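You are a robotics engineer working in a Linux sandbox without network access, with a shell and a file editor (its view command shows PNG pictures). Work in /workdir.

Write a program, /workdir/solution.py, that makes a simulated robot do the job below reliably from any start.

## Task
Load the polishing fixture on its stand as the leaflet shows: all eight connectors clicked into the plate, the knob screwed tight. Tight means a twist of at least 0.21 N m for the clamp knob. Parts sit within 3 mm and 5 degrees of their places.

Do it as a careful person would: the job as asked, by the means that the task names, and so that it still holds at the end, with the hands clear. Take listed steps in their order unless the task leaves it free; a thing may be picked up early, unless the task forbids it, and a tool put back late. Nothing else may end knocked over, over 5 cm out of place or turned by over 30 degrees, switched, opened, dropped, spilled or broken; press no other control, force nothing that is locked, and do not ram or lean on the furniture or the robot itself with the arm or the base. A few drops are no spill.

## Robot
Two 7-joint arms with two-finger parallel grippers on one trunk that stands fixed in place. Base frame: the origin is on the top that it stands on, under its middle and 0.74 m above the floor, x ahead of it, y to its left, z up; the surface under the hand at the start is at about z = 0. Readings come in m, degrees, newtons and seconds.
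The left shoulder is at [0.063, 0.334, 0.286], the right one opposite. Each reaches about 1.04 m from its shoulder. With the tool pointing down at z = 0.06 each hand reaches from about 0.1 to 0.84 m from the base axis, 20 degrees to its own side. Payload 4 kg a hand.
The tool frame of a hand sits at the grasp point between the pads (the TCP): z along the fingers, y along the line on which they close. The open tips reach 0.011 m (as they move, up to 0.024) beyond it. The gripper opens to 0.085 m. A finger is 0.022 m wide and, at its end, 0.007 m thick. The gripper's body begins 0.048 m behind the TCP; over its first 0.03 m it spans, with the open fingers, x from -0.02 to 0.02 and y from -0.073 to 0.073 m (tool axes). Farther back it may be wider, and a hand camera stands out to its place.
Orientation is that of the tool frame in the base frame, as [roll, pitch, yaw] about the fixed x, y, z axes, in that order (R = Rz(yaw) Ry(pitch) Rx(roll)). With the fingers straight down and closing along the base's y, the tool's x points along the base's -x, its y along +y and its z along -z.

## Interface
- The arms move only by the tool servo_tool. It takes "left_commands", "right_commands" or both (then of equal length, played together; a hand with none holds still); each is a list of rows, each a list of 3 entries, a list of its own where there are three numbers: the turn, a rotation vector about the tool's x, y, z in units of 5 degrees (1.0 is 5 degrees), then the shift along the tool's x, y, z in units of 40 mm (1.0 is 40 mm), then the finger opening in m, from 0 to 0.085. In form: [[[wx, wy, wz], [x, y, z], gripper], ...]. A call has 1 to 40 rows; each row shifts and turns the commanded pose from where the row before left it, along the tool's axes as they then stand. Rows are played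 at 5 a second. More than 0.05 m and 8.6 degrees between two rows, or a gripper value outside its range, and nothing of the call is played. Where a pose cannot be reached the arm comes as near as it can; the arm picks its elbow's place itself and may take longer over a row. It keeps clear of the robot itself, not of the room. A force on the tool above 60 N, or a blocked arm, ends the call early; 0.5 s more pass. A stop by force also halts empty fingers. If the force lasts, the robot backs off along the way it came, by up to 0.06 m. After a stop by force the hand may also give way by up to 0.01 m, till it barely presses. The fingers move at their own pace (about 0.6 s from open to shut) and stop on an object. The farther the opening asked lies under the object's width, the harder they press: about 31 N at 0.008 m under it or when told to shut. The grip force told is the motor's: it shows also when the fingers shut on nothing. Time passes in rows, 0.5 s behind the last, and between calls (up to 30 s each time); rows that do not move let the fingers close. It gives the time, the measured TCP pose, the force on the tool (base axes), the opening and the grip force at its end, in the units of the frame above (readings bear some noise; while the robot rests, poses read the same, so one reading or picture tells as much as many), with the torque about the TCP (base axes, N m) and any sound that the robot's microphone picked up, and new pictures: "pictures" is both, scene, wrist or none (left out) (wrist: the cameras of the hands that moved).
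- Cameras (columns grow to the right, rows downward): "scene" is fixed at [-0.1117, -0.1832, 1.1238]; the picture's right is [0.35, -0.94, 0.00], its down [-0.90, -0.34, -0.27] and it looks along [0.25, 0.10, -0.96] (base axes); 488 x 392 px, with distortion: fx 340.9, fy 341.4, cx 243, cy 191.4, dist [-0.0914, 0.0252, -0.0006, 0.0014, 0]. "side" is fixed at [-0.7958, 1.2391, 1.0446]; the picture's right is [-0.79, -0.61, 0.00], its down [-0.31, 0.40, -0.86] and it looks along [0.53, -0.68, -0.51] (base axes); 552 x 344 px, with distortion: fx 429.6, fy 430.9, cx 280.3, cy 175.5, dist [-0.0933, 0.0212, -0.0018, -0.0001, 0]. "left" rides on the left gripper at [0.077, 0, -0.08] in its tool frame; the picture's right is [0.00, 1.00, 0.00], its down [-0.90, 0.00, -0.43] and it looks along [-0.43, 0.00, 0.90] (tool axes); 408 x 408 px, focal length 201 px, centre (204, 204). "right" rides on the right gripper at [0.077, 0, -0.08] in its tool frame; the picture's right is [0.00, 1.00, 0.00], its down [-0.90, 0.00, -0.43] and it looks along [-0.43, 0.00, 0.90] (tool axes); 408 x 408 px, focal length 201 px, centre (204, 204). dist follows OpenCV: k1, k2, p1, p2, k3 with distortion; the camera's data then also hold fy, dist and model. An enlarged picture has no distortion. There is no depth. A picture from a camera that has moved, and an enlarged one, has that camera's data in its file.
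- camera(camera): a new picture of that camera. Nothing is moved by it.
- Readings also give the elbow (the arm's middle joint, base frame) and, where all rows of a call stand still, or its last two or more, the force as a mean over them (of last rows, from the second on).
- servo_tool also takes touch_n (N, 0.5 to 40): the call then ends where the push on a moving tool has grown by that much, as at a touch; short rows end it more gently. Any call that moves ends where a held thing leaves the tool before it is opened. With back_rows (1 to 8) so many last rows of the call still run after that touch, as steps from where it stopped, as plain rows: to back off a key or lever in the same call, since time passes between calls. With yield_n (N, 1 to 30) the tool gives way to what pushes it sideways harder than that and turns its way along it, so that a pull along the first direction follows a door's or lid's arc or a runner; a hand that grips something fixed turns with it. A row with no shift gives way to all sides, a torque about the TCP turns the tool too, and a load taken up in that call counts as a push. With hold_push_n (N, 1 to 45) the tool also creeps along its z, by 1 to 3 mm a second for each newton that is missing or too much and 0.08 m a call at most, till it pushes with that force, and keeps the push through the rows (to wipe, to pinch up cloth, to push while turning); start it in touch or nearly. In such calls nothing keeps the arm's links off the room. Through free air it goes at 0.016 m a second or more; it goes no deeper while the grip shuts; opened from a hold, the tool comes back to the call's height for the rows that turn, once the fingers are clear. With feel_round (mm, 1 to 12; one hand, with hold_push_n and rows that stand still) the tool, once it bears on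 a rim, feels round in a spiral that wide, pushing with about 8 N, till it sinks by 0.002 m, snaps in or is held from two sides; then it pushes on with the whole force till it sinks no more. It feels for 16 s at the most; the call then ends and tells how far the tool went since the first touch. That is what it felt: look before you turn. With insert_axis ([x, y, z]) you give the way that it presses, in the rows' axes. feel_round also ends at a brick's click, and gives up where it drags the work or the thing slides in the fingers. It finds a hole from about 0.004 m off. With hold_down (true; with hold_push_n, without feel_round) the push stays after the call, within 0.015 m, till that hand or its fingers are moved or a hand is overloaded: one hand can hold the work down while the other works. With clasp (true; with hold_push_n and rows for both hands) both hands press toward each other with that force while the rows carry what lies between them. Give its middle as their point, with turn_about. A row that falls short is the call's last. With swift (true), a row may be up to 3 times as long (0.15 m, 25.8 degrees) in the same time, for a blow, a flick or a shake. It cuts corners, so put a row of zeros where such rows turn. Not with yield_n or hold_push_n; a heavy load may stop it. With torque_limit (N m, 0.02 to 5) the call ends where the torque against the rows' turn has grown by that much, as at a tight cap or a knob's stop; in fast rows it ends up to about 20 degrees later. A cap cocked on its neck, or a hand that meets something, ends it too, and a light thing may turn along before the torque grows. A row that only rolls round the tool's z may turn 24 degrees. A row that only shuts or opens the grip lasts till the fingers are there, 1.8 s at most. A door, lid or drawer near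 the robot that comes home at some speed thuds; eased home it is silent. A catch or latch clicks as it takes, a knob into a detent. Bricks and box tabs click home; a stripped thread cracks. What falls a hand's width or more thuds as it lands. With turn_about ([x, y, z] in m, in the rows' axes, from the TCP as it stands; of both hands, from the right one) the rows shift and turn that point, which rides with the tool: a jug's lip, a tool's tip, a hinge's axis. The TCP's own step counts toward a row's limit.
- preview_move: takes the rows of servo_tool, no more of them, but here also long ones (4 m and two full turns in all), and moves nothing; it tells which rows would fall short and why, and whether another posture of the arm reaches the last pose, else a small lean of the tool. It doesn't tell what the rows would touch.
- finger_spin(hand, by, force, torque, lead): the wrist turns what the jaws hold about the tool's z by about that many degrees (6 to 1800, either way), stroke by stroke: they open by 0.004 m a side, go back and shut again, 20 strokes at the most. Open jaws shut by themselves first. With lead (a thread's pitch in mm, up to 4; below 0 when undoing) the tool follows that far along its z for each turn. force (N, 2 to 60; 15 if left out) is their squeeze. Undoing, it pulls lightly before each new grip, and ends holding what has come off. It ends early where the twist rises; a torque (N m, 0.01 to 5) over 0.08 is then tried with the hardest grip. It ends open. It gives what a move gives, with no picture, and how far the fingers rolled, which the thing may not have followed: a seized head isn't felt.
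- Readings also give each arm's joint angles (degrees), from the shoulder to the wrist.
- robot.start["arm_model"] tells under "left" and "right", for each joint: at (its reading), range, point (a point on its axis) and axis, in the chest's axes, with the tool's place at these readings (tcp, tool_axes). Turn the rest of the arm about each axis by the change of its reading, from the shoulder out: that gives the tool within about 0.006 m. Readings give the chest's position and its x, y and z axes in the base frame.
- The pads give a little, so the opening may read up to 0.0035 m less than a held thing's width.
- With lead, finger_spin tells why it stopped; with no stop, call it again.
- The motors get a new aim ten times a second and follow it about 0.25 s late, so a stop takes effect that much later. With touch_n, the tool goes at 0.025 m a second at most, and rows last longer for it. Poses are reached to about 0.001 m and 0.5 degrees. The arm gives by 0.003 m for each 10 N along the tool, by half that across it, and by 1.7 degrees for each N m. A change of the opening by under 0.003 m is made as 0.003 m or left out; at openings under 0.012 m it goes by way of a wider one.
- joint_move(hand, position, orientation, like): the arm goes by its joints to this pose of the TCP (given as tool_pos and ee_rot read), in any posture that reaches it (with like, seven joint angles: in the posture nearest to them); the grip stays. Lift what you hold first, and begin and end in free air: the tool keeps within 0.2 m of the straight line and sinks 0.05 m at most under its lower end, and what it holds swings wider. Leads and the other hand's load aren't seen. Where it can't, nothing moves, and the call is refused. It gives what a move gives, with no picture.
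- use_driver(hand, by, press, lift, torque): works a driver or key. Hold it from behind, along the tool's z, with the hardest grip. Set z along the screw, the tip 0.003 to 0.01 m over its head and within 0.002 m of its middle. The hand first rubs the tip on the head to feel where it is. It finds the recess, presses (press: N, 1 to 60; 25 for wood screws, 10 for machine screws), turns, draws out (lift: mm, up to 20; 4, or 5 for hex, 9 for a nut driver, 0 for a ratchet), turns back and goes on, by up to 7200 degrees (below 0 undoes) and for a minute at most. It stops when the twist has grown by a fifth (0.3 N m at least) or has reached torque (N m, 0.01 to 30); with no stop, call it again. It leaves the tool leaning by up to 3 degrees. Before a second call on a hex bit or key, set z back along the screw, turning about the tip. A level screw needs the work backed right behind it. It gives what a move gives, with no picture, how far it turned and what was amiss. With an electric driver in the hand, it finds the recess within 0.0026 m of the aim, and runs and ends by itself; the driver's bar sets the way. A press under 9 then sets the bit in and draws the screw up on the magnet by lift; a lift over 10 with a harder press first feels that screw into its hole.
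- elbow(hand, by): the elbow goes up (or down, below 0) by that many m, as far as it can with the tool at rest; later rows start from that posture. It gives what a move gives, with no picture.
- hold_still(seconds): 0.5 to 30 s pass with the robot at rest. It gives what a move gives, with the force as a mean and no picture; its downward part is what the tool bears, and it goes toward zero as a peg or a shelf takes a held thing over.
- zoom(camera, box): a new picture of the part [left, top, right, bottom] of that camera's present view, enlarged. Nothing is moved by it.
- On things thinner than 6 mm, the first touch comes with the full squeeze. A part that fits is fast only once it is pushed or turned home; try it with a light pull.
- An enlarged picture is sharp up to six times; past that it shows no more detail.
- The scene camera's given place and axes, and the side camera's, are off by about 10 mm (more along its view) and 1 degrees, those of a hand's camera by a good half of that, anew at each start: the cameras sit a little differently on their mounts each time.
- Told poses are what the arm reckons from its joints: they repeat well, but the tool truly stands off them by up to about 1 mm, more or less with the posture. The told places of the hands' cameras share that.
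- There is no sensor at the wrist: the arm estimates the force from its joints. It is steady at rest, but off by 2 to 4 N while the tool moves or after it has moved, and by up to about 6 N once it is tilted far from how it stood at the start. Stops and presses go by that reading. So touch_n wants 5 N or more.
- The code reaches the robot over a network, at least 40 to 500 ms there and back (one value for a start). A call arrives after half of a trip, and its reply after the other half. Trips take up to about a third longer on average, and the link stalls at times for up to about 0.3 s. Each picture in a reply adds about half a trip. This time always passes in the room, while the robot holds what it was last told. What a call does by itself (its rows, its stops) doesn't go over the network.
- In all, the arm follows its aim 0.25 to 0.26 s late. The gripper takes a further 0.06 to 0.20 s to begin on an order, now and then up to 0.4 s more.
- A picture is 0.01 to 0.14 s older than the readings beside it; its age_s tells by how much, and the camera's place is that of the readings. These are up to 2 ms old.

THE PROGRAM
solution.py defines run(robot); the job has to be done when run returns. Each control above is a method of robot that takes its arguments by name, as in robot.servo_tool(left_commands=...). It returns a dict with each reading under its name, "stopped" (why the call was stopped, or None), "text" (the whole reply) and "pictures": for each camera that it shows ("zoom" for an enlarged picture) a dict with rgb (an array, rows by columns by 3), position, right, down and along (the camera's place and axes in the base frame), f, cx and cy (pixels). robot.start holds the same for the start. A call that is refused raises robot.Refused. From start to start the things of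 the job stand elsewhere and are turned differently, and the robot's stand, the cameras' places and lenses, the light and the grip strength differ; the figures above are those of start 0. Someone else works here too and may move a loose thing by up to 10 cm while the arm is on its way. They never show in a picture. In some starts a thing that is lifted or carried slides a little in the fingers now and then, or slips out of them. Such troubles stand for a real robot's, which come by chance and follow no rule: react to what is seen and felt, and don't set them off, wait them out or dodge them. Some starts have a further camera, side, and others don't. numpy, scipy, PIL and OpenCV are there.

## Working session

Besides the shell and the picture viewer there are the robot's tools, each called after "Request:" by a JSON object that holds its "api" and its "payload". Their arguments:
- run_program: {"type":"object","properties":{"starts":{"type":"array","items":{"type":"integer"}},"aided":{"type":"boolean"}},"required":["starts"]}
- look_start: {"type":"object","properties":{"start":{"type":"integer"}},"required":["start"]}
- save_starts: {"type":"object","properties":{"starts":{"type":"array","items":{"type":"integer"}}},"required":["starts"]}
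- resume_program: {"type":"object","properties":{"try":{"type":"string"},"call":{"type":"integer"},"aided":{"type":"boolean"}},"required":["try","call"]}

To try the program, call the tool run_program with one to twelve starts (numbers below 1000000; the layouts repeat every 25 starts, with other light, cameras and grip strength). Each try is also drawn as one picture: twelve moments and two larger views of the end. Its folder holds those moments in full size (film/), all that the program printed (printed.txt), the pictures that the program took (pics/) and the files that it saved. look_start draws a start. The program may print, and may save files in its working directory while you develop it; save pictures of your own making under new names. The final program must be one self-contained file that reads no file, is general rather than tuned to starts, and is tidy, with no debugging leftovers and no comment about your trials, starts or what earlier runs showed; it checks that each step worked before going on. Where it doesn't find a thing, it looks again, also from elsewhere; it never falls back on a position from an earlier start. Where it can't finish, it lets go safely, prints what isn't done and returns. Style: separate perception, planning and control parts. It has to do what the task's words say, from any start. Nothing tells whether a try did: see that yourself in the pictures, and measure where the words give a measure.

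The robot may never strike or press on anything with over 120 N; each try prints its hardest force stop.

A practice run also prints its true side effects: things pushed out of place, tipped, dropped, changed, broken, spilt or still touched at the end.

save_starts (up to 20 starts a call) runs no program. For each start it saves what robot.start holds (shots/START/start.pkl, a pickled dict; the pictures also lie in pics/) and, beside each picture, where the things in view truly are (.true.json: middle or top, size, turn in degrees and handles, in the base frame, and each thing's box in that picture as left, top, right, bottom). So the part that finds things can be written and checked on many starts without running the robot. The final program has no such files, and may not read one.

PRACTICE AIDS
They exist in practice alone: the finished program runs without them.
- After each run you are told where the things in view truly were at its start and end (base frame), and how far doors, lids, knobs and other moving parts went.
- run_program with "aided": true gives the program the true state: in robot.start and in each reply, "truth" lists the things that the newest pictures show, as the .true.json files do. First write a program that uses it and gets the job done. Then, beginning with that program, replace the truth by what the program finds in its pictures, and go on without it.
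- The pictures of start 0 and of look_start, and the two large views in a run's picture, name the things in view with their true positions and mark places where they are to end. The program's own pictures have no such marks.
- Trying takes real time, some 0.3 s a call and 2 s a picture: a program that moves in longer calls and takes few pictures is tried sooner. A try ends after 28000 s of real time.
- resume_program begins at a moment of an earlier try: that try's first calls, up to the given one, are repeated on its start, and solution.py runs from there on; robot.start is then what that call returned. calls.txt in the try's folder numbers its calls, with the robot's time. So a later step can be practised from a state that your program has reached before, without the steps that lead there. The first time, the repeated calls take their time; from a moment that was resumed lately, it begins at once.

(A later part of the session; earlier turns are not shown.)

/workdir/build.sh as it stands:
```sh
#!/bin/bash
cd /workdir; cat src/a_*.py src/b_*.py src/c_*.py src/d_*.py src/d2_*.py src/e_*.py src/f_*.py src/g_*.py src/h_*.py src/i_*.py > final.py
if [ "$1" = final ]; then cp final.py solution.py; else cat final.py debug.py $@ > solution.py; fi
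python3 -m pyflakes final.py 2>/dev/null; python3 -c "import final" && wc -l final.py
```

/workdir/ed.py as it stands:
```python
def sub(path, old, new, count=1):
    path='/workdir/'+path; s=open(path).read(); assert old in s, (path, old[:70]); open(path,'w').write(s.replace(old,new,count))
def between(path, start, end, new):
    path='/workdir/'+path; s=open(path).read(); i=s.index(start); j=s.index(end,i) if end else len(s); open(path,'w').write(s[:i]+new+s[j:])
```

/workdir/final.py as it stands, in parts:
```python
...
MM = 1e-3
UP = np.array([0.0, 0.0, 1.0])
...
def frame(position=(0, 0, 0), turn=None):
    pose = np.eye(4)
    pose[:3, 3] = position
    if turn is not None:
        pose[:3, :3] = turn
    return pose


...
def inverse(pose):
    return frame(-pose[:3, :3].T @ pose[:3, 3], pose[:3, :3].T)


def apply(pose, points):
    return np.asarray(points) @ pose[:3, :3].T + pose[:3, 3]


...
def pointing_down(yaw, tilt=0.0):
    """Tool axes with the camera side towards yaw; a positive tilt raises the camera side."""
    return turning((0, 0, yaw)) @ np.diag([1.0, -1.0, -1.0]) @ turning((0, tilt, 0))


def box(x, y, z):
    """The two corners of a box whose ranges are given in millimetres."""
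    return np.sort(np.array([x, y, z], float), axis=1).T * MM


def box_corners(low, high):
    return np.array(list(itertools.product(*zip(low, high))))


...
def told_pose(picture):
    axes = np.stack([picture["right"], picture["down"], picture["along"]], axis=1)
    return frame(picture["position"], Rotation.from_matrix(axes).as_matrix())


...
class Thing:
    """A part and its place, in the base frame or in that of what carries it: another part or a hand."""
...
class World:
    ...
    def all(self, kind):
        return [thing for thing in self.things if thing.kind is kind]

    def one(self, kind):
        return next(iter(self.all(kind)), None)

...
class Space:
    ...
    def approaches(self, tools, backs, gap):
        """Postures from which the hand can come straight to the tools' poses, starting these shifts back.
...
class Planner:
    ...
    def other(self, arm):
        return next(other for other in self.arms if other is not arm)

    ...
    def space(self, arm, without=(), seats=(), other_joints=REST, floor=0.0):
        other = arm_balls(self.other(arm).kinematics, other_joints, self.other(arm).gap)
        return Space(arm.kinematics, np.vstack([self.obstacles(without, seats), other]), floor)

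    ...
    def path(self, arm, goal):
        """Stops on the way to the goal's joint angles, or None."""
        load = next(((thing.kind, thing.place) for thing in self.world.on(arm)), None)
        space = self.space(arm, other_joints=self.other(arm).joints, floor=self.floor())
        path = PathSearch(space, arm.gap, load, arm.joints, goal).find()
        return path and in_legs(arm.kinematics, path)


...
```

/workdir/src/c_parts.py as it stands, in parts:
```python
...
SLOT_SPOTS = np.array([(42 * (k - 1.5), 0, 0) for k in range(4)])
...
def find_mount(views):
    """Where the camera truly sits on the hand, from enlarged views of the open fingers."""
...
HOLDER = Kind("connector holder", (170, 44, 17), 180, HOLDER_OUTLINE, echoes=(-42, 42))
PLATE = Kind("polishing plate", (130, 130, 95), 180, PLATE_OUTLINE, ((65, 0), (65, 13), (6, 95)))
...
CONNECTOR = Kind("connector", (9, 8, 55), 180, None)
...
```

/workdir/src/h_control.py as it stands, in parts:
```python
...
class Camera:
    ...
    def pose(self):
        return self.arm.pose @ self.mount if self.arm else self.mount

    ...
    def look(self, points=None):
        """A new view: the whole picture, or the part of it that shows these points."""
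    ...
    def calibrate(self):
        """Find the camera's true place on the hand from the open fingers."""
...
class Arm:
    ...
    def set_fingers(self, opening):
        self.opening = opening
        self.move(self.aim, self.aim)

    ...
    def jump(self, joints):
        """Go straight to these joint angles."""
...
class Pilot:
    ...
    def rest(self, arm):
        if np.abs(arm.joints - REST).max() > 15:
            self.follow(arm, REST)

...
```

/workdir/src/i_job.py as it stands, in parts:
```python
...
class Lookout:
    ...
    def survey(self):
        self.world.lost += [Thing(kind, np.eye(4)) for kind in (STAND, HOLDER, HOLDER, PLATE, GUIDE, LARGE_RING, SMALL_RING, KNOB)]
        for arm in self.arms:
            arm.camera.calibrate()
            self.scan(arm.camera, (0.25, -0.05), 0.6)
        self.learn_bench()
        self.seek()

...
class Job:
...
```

```bash
cd /workdir && ls -a runs/024_start10 | head -20; sed -n 163,168p runs/024_start10/calls.txt; grep -m2 REFUSED runs/024_start10/debug.txt; cat p2.py; cat mkx.py; cat p1.py | head -40
```

```text
.
..
calls.txt
debug.txt
film
film.png
log.pkl
pics
printed.txt
solution.py
163 200.1 s servo_tool
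164 201.8 s servo_tool
165 201.9 s zoom
166 205.7 s joint_move
167 205.7 s camera
168 205.8 s zoom
[166 t202] REFUSED joint_move it found no way there; nothing moved
[167 t202] REFUSED joint_move it found no way there; nothing moved
from p1 import *
class A:
    def __init__(s,side,k,q): s.side,s.kinematics,s.joints,s.gap,s.shunned=side,k,np.array(q),.085,[]
    @property
    def pose(s): return s.kinematics.forward(s.joints[None])[0][0]
def at_bottom(arm,stance):
    q=arm.kinematics.postures((stance.target.pose@stance.grasp.pose)[None])[0]
    return q[np.nanargmin(np.abs(q-stance.joints).max(axis=1))]
def sim(s,verbose=True):
    st,W,K=build(s); arms=[A(sd,K[sd],st[sd+'_joint angles']) for sd in K]; P=Planner(W,arms); busy=None; line=''; T=0; t00=time.time()
    S,PL=W.one(STAND),W.one(PLATE); out=[]; n=[0,0,0]; helps=[]
    def go(arm,q):
        nonlocal T
        t0=time.time(); p=P.path(arm,q)
        if p is None: arm.joints=q; return 'NOPATH'
        d=sum(travel_time(a,b)+.7 for a,b in zip([arm.joints]+p,p)); T+=d; arm.joints=q
        return f"{len(p)}:{d:.0f}"+(f"({time.time()-t0:.0f}s)" if time.time()-t0>1 else '')
    def move(things,seats):
        nonlocal busy
        while seats:
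            t0=time.time(); t=P.next_transfer(things,seats,busy); dt=time.time()-t0
            if not t: out.append(f"{things[0].kind.name[:5]} NONE"); th=things.pop(); g=seats.pop(); th.put(g.pose,g.carrier); continue
            arm=t.arm; th=t.pick.target; r=''; seat=t.place.target; o=P.other(arm)
            if arm is not busy:
                r='park '+go(o,REST.copy())+' '; busy=arm; n[1]+=1
            arm.gap=GRIPS[th.kind].opening(); r+=go(arm,t.pick.joints); th.place,th.carrier=inverse(t.pick.grasp.pose),arm; arm.gap=GRIPS[th.kind].width(0)
            r+=' '+go(arm,t.place.joints); n[2]+=t.pick.grasp.tilt!=0
            if seat in seats and th.kind is CONNECTOR:
                arm.joints=at_bottom(arm,t.place); o.gap=GRIPS[PLATE].opening(); hs=P.steadyings(o,PL,arm.joints)
                if hs:
                    h=hs[0]; r+=f" help y{h.grasp.yaw} t{h.grasp.tilt} c{h.cost:.0f} n{len(hs)} "+go(o,h.joints); o.joints=REST.copy()
                else: r+=" NOHELP"
                helps.append(round(hs[0].cost) if hs else '-'); arm.joints=t.place.joints
            th.put(seat.pose,seat.carrier)
            if seat in seats: seats.remove(seat); things.remove(th)
            else: r+=f' STAGE {seat.pose[:2,3]}'; n[0]+=1
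            out.append(f"{th.kind.name[:5]} {arm.side[0]} y{t.pick.grasp.yaw} t{t.pick.grasp.tilt} c{t.pick.cost:.0f}+{t.place.cost:.0f}={t.cost:.0f} [{dt:.1f}s] {r}")
    move([PL],[Thing(PLATE,upright(0,0,.03),S)])
    B=inverse(bench_frame(S.pose,W.one(LEAFLET).pose)); far=lambda t:-(B@t.pose)[1,3]
    socks=sorted([Thing(CONNECTOR,frame((sp+3*UP)*MM),PL) for sp in SOCKET_SPOTS],key=far)
    for H,gs in zip(sorted(W.all(HOLDER),key=far),(socks[:4],socks[4:])): move(W.on(H),gs)
    for k,z in((GUIDE,28),(LARGE_RING,56.5),(SMALL_RING,70.5),(KNOB,92)): move([W.one(k)],[Thing(k,upright(0,0,z*MM),PL)])
    print('==',s,S.pose[:2,3],'travel',round(T),'cpu',round(time.time()-t00),'stage/switch/tilted',n,'helps',*helps,*['\n  '+o for o in out if verbose or 'NOP' in o or 'NONE' in o],flush=True)
if __name__=='__main__':
    for s in eval(sys.argv[1]): sim(s,len(sys.argv)>2)
# usage: python3 mkx.py START exp.py  -> solution.py = final + harness + exp (practice only)
import sys,pickle,numpy as np
s=pickle.load(open(f"shots/{sys.argv[1]}/start.pkl","rb"))
def plain(x):
    if isinstance(x,dict): return {k:plain(v) for k,v in x.items()}
    if isinstance(x,(np.ndarray,list,tuple)): return [plain(v) for v in x]
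    return x.item() if isinstance(x,np.generic) else x
pics={k:{a:plain(b) for a,b in p.items() if a!="rgb"} for k,p in s["pictures"].items()}
shapes={k:p["rgb"].shape for k,p in s["pictures"].items()}
keep={k:plain(s[k]) for k in s if k.startswith(("arm_model","chest","left_","right_"))}
H=f'''
S0={keep!r}
S0["pictures"]={pics!r}
for _k,_s in {shapes!r}.items(): S0["pictures"][_k]["rgb"]=np.zeros(_s,np.uint8)
def make_arms(robot):
    now=robot.start; robot.start=S0
    arms=[Arm(robot,s) for s in("left","right")]
    for a in arms: a.note(now); a.opening=0.0 if now[a.side+"_finger_force"]>5 else a.gap
    return arms
def truth(robot,cam,name):
    r=robot.camera(camera=cam)
    return [t for t in r.get("truth",[]) if name in str(t.get("name",t))]
'''
import p1
_,W,_=p1.build(int(sys.argv[1]))
H+=f"""
def make_world():
    kinds={{k.name:k for k in (STAND,HOLDER,PLATE,GUIDE,LARGE_RING,SMALL_RING,KNOB,LEAFLET)}}
    W=World([Thing(kinds[n],np.array(p)) for n,p in {[(t.kind.name,t.pose.tolist()) for t in W.things if t.kind.name!='connector']!r}],[],np.array({W.mat.tolist()}),np.array({W.partition.tolist()}))
    for h in W.all(HOLDER): W.things+=[Thing(CONNECTOR,frame((s+8*UP)*MM),h) for s in SLOT_SPOTS]
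    return W
"""
open("solution.py","w").write(open("final.py").read()+open("debug.py").read()+H+open(sys.argv[2]).read()+"\n_run = xrun\n")
from dev import *
from lay import truth
load('a','b','c','d','e','f','g'); G=globals()
F=pickle.load(open('found.pkl','rb'))
def build(s):
    st=pickle.load(open(f'shots/{s}/start.pkl','rb')); T=truth(s); W=World(); f=F[s]
    for n,t in T.items():
        for k in (HOLDER,PLATE,GUIDE,LARGE_RING,SMALL_RING,KNOB):
            if n.endswith(k.name): W.things.append(Thing(k,upright(*t['centre'][:2],0,t['yaw'])))
    for n,p,sc in f['found']:
        if n=='stand' and not W.one(STAND): W.things.append(Thing(STAND,upright(*p[:2,3],0,yaw_of(p))))
        if n!='stand' and len(W.all(HOLDER))<2 and apart(p,W.one(HOLDER).pose)>.04: W.things.append(Thing(HOLDER,upright(*p[:2,3],0,yaw_of(p))))
    if len(W.all(HOLDER))<2:
        H=W.one(HOLDER); c=np.array([t['centre'] for t in T['conn'] if abs(apply(inverse(H.pose),t['centre'])[1])>.02])
        W.things.append(Thing(HOLDER,upright(*c.mean(0)[:2],0,np.degrees(np.arctan2(*np.linalg.svd(c[:,:2]-c[:,:2].mean(0))[2][0][::-1])))))
    for H in W.all(HOLDER):
        for sp in SLOT_SPOTS: W.things.append(Thing(CONNECTOR,frame((sp+8*UP)*MM),H))
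    W.things.append(Thing(LEAFLET,upright(*f['leaflet'][:2,3],0,yaw_of(f['leaflet'])))); W.mat=f['corners']; W.partition=find_partition(W.mat,bench_frame(W.one(STAND).pose,W.one(LEAFLET).pose),W.one(LEAFLET).pose)
    chest=frame(st['chest position'],np.transpose(st['chest axes']))
    K={sd:Kinematics(st['arm_model'][sd],chest) for sd in('left','right')}
    return st,W,K
if __name__=='__main__':
    for s in range(20):
        st,W,K=build(s); S=W.one(STAND); L=W.one(LEAFLET)
        print(s,None if S is None else (S.pose[:2,3],round(yaw_of(S.pose))),round(yaw_of(L.pose)),None if S is None else apply(inverse(L.pose),S.pose[:3,3]),np.array(st['left_joint angles']).round(),np.array(st['right_joint angles']).round())
    print(K['left'].limits.T,K['left'].axes,K['right'].axes)
    for sd in K:
        print(K[sd].forward(np.array([[0,-10,0,95,0,70,0],[60,-10,0,95,0,70,0.]]))[0][:,:3,3])
    print({k.name:len(v) for k,v in BODIES.items()},len(PARTITION),len(MAST))
```

```bash
cd /workdir && cat > m31.py <<'E'
from ed import *
between('src/h_control.py','    def calibrate(self):','class Arm','''    def calibrate(self):
        """Find the camera's true place on the hand from the open fingers; tells whether they were made out."""
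        for _ in range(2):
            tips = [box_corners(*box((-16, 16), (side * 34, side * 64), (-34, 20))) for side in (-1, 1)]
            self.mount, score = find_mount([self.look(apply(self.arm.pose, tip)) for tip in tips])
            if score > 0.8:
                return True
        self.mount = inverse(self.arm.pose) @ told_pose(self.robot.camera(camera=self.name)["pictures"][self.name])
        return False


''')
E
python3 m31.py; ./build.sh; cat > exp.py <<'E'
def _run(robot):
    job=Job(robot); job.lookout.survey(); W=job.world; P=job.planner
    for holder in W.all(HOLDER): W.things += [Thing(CONNECTOR, frame((spot + 8 * UP) * MM), holder) for spot in SLOT_SPOTS]
    rng=np.random.default_rng(int(abs(W.one(PLATE).pose[0,3])*1e5)); data=[]
    def attempt(arm,q):
        q0=arm.joints.copy()
        try: arm.jump(q); ok=True
        except Setback as e: ok=False if "refused" in str(e) else None
        data.append((arm.side,q0,q,P.other(arm).joints.copy(),arm.gap,ok,arm.joints.copy())); return ok
    for arm,sign,count in ((job.arms[0],1,42),(job.arms[1],-1,12)):
        job.pilot.rest(P.other(arm)); arm.set_fingers(.017); n=0
        while n<count:
            T=frame((rng.uniform(.08,.42),sign*rng.uniform(-.42,.05),.186),pointing_down(rng.uniform(0,360),rng.choice([0,0,15,-15,30,-30])))
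            cost,J=P.space(arm).approaches(T[None],np.zeros((1,3)),arm.gap); k=np.flatnonzero(cost[0]<12)
            k=[i for i in k if np.abs(J[0,i]-arm.joints).max()<130]
            if not k: continue
            stops=P.path(arm,J[0,rng.choice(k)])
            if not stops: continue
            n+=1
            for q in stops:
                if not attempt(arm,q):
                    q0=arm.joints.copy()
                    for share in (.25,.5,.75,.9,1.):
                        if not attempt(arm,q0+share*(q-q0)): break
                    break
    pickle.dump(data,open("moves.pkl","wb")); _print(len(data),sum(d[5] is False for d in data))
E
./build.sh exp.py
```

```text
1880 final.py
1880 final.py
```

Request:
{"api": "run_program", "payload": {"starts": [7,8,9,15]}}

```text
start 7: the program ran to its end; ended at 388 s after 115 calls; force stops 0; side effects: none; picture: runs/025_start7/film.png
truly, at the start (base frame, m): polishing plate middle [0.243, 0.027, 0.047], turned -50.0 degrees; boot guide middle [0.358, 0.27, 0.015], turned 83.0 degrees; large ring weight middle [0.214, -0.611, 0.007], turned 75.0 degrees; small ring weight middle [0.422, -0.524, 0.007], turned 133.0 degrees; cured connector middle [0.15, -0.315, 0.036], turned -79.0 degrees; cured connector middle [0.158, -0.356, 0.036], turned -79.0 degrees; cured connector middle [0.166, -0.398, 0.036], turned -79.0 degrees; cured connector middle [0.174, -0.439, 0.036], turned -79.0 degrees; cured connector middle [0.284, -0.377, 0.036], turned -75.0 degrees; cured connector middle [0.295, -0.418, 0.036], turned -75.0 degrees; cured connector middle [0.306, -0.458, 0.036], turned -75.0 degrees; cured connector middle [0.317, -0.499, 0.036], turned -75.0 degrees; clamp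 knob middle [0.442, 0.014, 0.009], turned 85.0 degrees; leaflet middle [0.462, -0.242, 0.133], turned -92.0 degrees; far connector holder middle [0.3, -0.438, 0.009], turned -75.0 degrees; near connector holder middle [0.162, -0.377, 0.009], turned -79.0 degrees
truly, at the end (base frame, m): polishing plate middle [0.243, 0.027, 0.047], turned -50.0 degrees; boot guide middle [0.358, 0.27, 0.015], turned 83.0 degrees; small ring weight middle [0.422, -0.524, 0.007], turned 133.0 degrees; cured connector middle [0.15, -0.315, 0.036], turned -79.0 degrees; cured connector middle [0.158, -0.356, 0.036], turned -79.0 degrees; cured connector middle [0.166, -0.398, 0.036], turned -79.0 degrees; cured connector middle [0.174, -0.439, 0.036], turned -79.0 degrees; cured connector middle [0.284, -0.377, 0.036], turned -75.0 degrees; cured connector middle [0.295, -0.418, 0.036], turned -75.0 degrees; cured connector middle [0.306, -0.458, 0.036], turned -75.0 degrees; cured connector middle [0.317, -0.499, 0.036], turned -75.0 degrees; clamp knob middle [0.442, 0.014, 0.009], turned 85.0 degrees; leaflet middle [0.462, -0.242, 0.133], turned -92.0 degrees
78 0
end {'calls': 115, 't': 388.2, 'pics': 29}

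start 8: the program ran to its end; ended at 360 s after 104 calls; force stops 0; side effects: none; picture: runs/025_start8/film.png
truly, at the start (base frame, m): polishing plate middle [0.226, 0.262, 0.047], turned 19.0 degrees; boot guide middle [0.221, 0.451, 0.015], turned -124.0 degrees; large ring weight middle [0.18, -0.367, 0.007], turned -35.0 degrees; small ring weight middle [0.202, -0.273, 0.007], turned -104.0 degrees; cured connector middle [0.05, -0.091, 0.036], turned -64.0 degrees; cured connector middle [0.069, -0.129, 0.036], turned -64.0 degrees; cured connector middle [0.087, -0.167, 0.036], turned -64.0 degrees; cured connector middle [0.105, -0.204, 0.036], turned -64.0 degrees; cured connector middle [0.281, -0.078, 0.036], turned -76.0 degrees; cured connector middle [0.291, -0.119, 0.036], turned -76.0 degrees; cured connector middle [0.301, -0.16, 0.036], turned -76.0 degrees; cured connector middle [0.311, -0.2, 0.036], turned -76.0 degrees; clamp knob middle [0.343, 0.092, 0.009], turned 58.0 degrees; leaflet middle [0.494, 0.073, 0.133], turned -91.0 degrees; far connector holder middle [0.296, -0.139, 0.009], turned -76.0 degrees
truly, at the end (base frame, m): polishing plate middle [0.226, 0.262, 0.047], turned 19.0 degrees; boot guide middle [0.221, 0.451, 0.015], turned -124.0 degrees; large ring weight middle [0.18, -0.367, 0.007], turned -35.0 degrees; small ring weight middle [0.202, -0.273, 0.007], turned -104.0 degrees; cured connector middle [0.05, -0.091, 0.036], turned -64.0 degrees; cured connector middle [0.069, -0.129, 0.036], turned -64.0 degrees; cured connector middle [0.087, -0.167, 0.036], turned -64.0 degrees; cured connector middle [0.105, -0.204, 0.036], turned -64.0 degrees; cured connector middle [0.281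, -0.078, 0.036], turned -76.0 degrees; cured connector middle [0.291, -0.119, 0.036], turned -76.0 degrees; cured connector middle [0.301, -0.16, 0.036], turned -76.0 degrees; cured connector middle [0.311, -0.2, 0.036], turned -76.0 degrees; clamp knob middle [0.343, 0.092, 0.009], turned 58.0 degrees; near connector holder middle [0.078, -0.148, 0.009], turned -64.0 degrees; leaflet middle [0.494, 0.073, 0.133], turned -91.0 degrees; far connector holder middle [0.296, -0.139, 0.009], turned -76.0 degrees
77 0
end {'calls': 104, 't': 359.4, 'pics': 21}

start 9: the program ran to its end; ended at 349 s after 108 calls; force stops 0; side effects: none; picture: runs/025_start9/film.png
truly, at the start (base frame, m): polishing plate middle [0.134, 0.16, 0.047], turned 169.0 degrees; boot guide middle [0.2, 0.346, 0.015], turned -107.0 degrees; large ring weight middle [0.293, -0.432, 0.007], turned 73.0 degrees; small ring weight middle [0.39, -0.367, 0.007], turned 52.0 degrees; cured connector middle [0.213, -0.15, 0.036], turned -117.0 degrees; cured connector middle [0.194, -0.188, 0.036], turned -117.0 degrees; cured connector middle [0.176, -0.225, 0.036], turned -117.0 degrees; cured connector middle [0.157, -0.263, 0.036], turned -117.0 degrees; cured connector middle [0.33, -0.122, 0.036], turned -81.0 degrees; cured connector middle [0.337, -0.164, 0.036], turned -81.0 degrees; cured connector middle [0.343, -0.205, 0.036], turned -81.0 degrees; cured connector middle [0.35, -0.246, 0.036], turned -81.0 degrees; clamp knob middle [0.474, 0.192, 0.009], turned -5.0 degrees; leaflet middle [0.491, -0.064, 0.133], turned -89.0 degrees; far connector holder middle [0.34, -0.184, 0.009], turned -81.0 degrees; near connector holder middle [0.185, -0.207, 0.009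], turned -117.0 degrees
truly, at the end (base frame, m): polishing plate middle [0.134, 0.16, 0.047], turned 169.0 degrees; boot guide middle [0.2, 0.346, 0.015], turned -107.0 degrees; large ring weight middle [0.293, -0.432, 0.007], turned 73.0 degrees; small ring weight middle [0.39, -0.367, 0.007], turned 52.0 degrees; cured connector middle [0.213, -0.15, 0.036], turned -117.0 degrees; cured connector middle [0.194, -0.188, 0.036], turned -117.0 degrees; cured connector middle [0.176, -0.225, 0.036], turned -117.0 degrees; cured connector middle [0.157, -0.263, 0.036], turned -117.0 degrees; cured connector middle [0.33, -0.122, 0.036], turned -81.0 degrees; cured connector middle [0.337, -0.164, 0.036], turned -81.0 degrees; cured connector middle [0.343, -0.205, 0.036], turned -81.0 degrees; cured connector middle [0.35, -0.246, 0.036], turned -81.0 degrees; clamp knob middle [0.474, 0.192, 0.009], turned -5.0 degrees; leaflet middle [0.491, -0.064, 0.133], turned -89.0 degrees; far connector holder middle [0.34, -0.184, 0.009], turned -81.0 degrees; near connector holder middle [0.185, -0.207, 0.009], turned -117.0 degrees
83 0
end {'calls': 108, 't': 349.2, 'pics': 20}

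start 15: the program ran to its end; ended at 313 s after 107 calls; force stops 0; side effects: none; picture: runs/025_start15/film.png
truly, at the start (base frame, m): polishing plate middle [0.197, 0.17, 0.047], turned -122.0 degrees; boot guide middle [0.289, 0.389, 0.015], turned 157.0 degrees; large ring weight middle [0.414, -0.348, 0.007], turned -102.0 degrees; small ring weight middle [0.385, -0.2, 0.007], turned -176.0 degrees; cured connector middle [0.189, -0.174, 0.036], turned -98.0 degrees; cured connector middle [0.183, -0.216, 0.036], turned -98.0 degrees; cured connector middle [0.177, -0.257, 0.036], turned -98.0 degrees; cured connector middle [0.172, -0.299, 0.036], turned -98.0 degrees; cured connector middle [0.289, -0.129, 0.036], turned -84.0 degrees; cured connector middle [0.294, -0.171, 0.036], turned -84.0 degrees; cured connector middle [0.298, -0.213, 0.036], turned -84.0 degrees; cured connector middle [0.302, -0.255, 0.036], turned -84.0 degrees; clamp knob middle [0.497, 0.268, 0.009], turned -43.0 degrees; leaflet middle [0.533, -0.077, 0.133], turned -87.0 degrees; far connector holder middle [0.296, -0.192, 0.009], turned -84.0 degrees; near connector holder middle [0.18, -0.237, 0.009], turned -98.0 degrees
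truly, at the end (base frame, m): polishing plate middle [0.197, 0.17, 0.047], turned -122.0 degrees; boot guide middle [0.289, 0.389, 0.015], turned 157.0 degrees; large ring weight middle [0.414, -0.348, 0.007], turned -102.0 degrees; small ring weight middle [0.385, -0.2, 0.007], turned -176.0 degrees; cured connector middle [0.189, -0.174, 0.036], turned -98.0 degrees; cured connector middle [0.183, -0.216, 0.036], turned -98.0 degrees; cured connector middle [0.177, -0.257, 0.036], turned -98.0 degrees; cured connector middle [0.172, -0.299, 0.036], turned -98.0 degrees; cured connector middle [0.289, -0.129, 0.036], turned -84.0 degrees; cured connector middle [0.294, -0.171, 0.036], turned -84.0 degrees; cured connector middle [0.298, -0.213, 0.036], turned -84.0 degrees; cured connector middle [0.302, -0.255, 0.036], turned -84.0 degrees; clamp knob middle [0.497, 0.268, 0.009], turned -43.0 degrees; near connector holder middle [0.18, -0.237, 0.009], turned -98.0 degrees; far connector holder middle [0.296, -0.192, 0.009], turned -84.0 degrees; leaflet middle [0.533, -0.077, 0.133], turned -87.0 degrees
79 2
end {'calls': 107, 't': 312.8, 'pics': 23}
```

```bash
cd /workdir && ls && cat build.sh && wc -l src/*.py
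```

```text
base0.py
build.sh
cal0.pkl
cals.pkl
clicks.py
debug.py
debug.txt
dev.py
ed.py
emb.py
exp.py
final.py
fit0.py
found.pkl
held_cases.pkl
hv.py
lay.py
lv.py
m1.py
m10.py
m11.py
m12.py
m13.py
m14.py
m15.py
m16.py
m17.py
m18.py
m19.py
m2.py
m20.py
m21.py
m22.py
m23.py
m24.py
m25.py
m26.py
m27.py
m28.py
m29.py
m3.py
m30.py
m31.py
m32.py
m33.py
m34.py
m35.py
m4.py
m5.py
m6.py
m7.py
m8.py
m9.py
mkx.py
mounts.py
old
p1.py
p2.py
p3.py
par0.pkl
pics
runs
shots
show.py
solution.py
src
start0
t.py
tools.py
v
walls.pkl
xbase.py
#!/bin/bash
cd /workdir; cat src/a_*.py src/b_*.py src/c_*.py src/d_*.py src/d2_*.py src/e_*.py src/f_*.py src/g_*.py src/h_*.py src/i_*.py > final.py
if [ "$1" = final ]; then cp final.py solution.py; else cat final.py debug.py $@ > solution.py; fi
python3 -m pyflakes final.py 2>/dev/null; python3 -c "import final" && wc -l final.py
  121 src/a_geom.py
  201 src/b_view.py
  132 src/c_parts.py
  117 src/d2_conn.py
  122 src/d_search.py
   42 src/e_world.py
  264 src/f_arm.py
  302 src/g_plan.py
  170 src/h_control.py
  409 src/i_job.py
 1880 total
```

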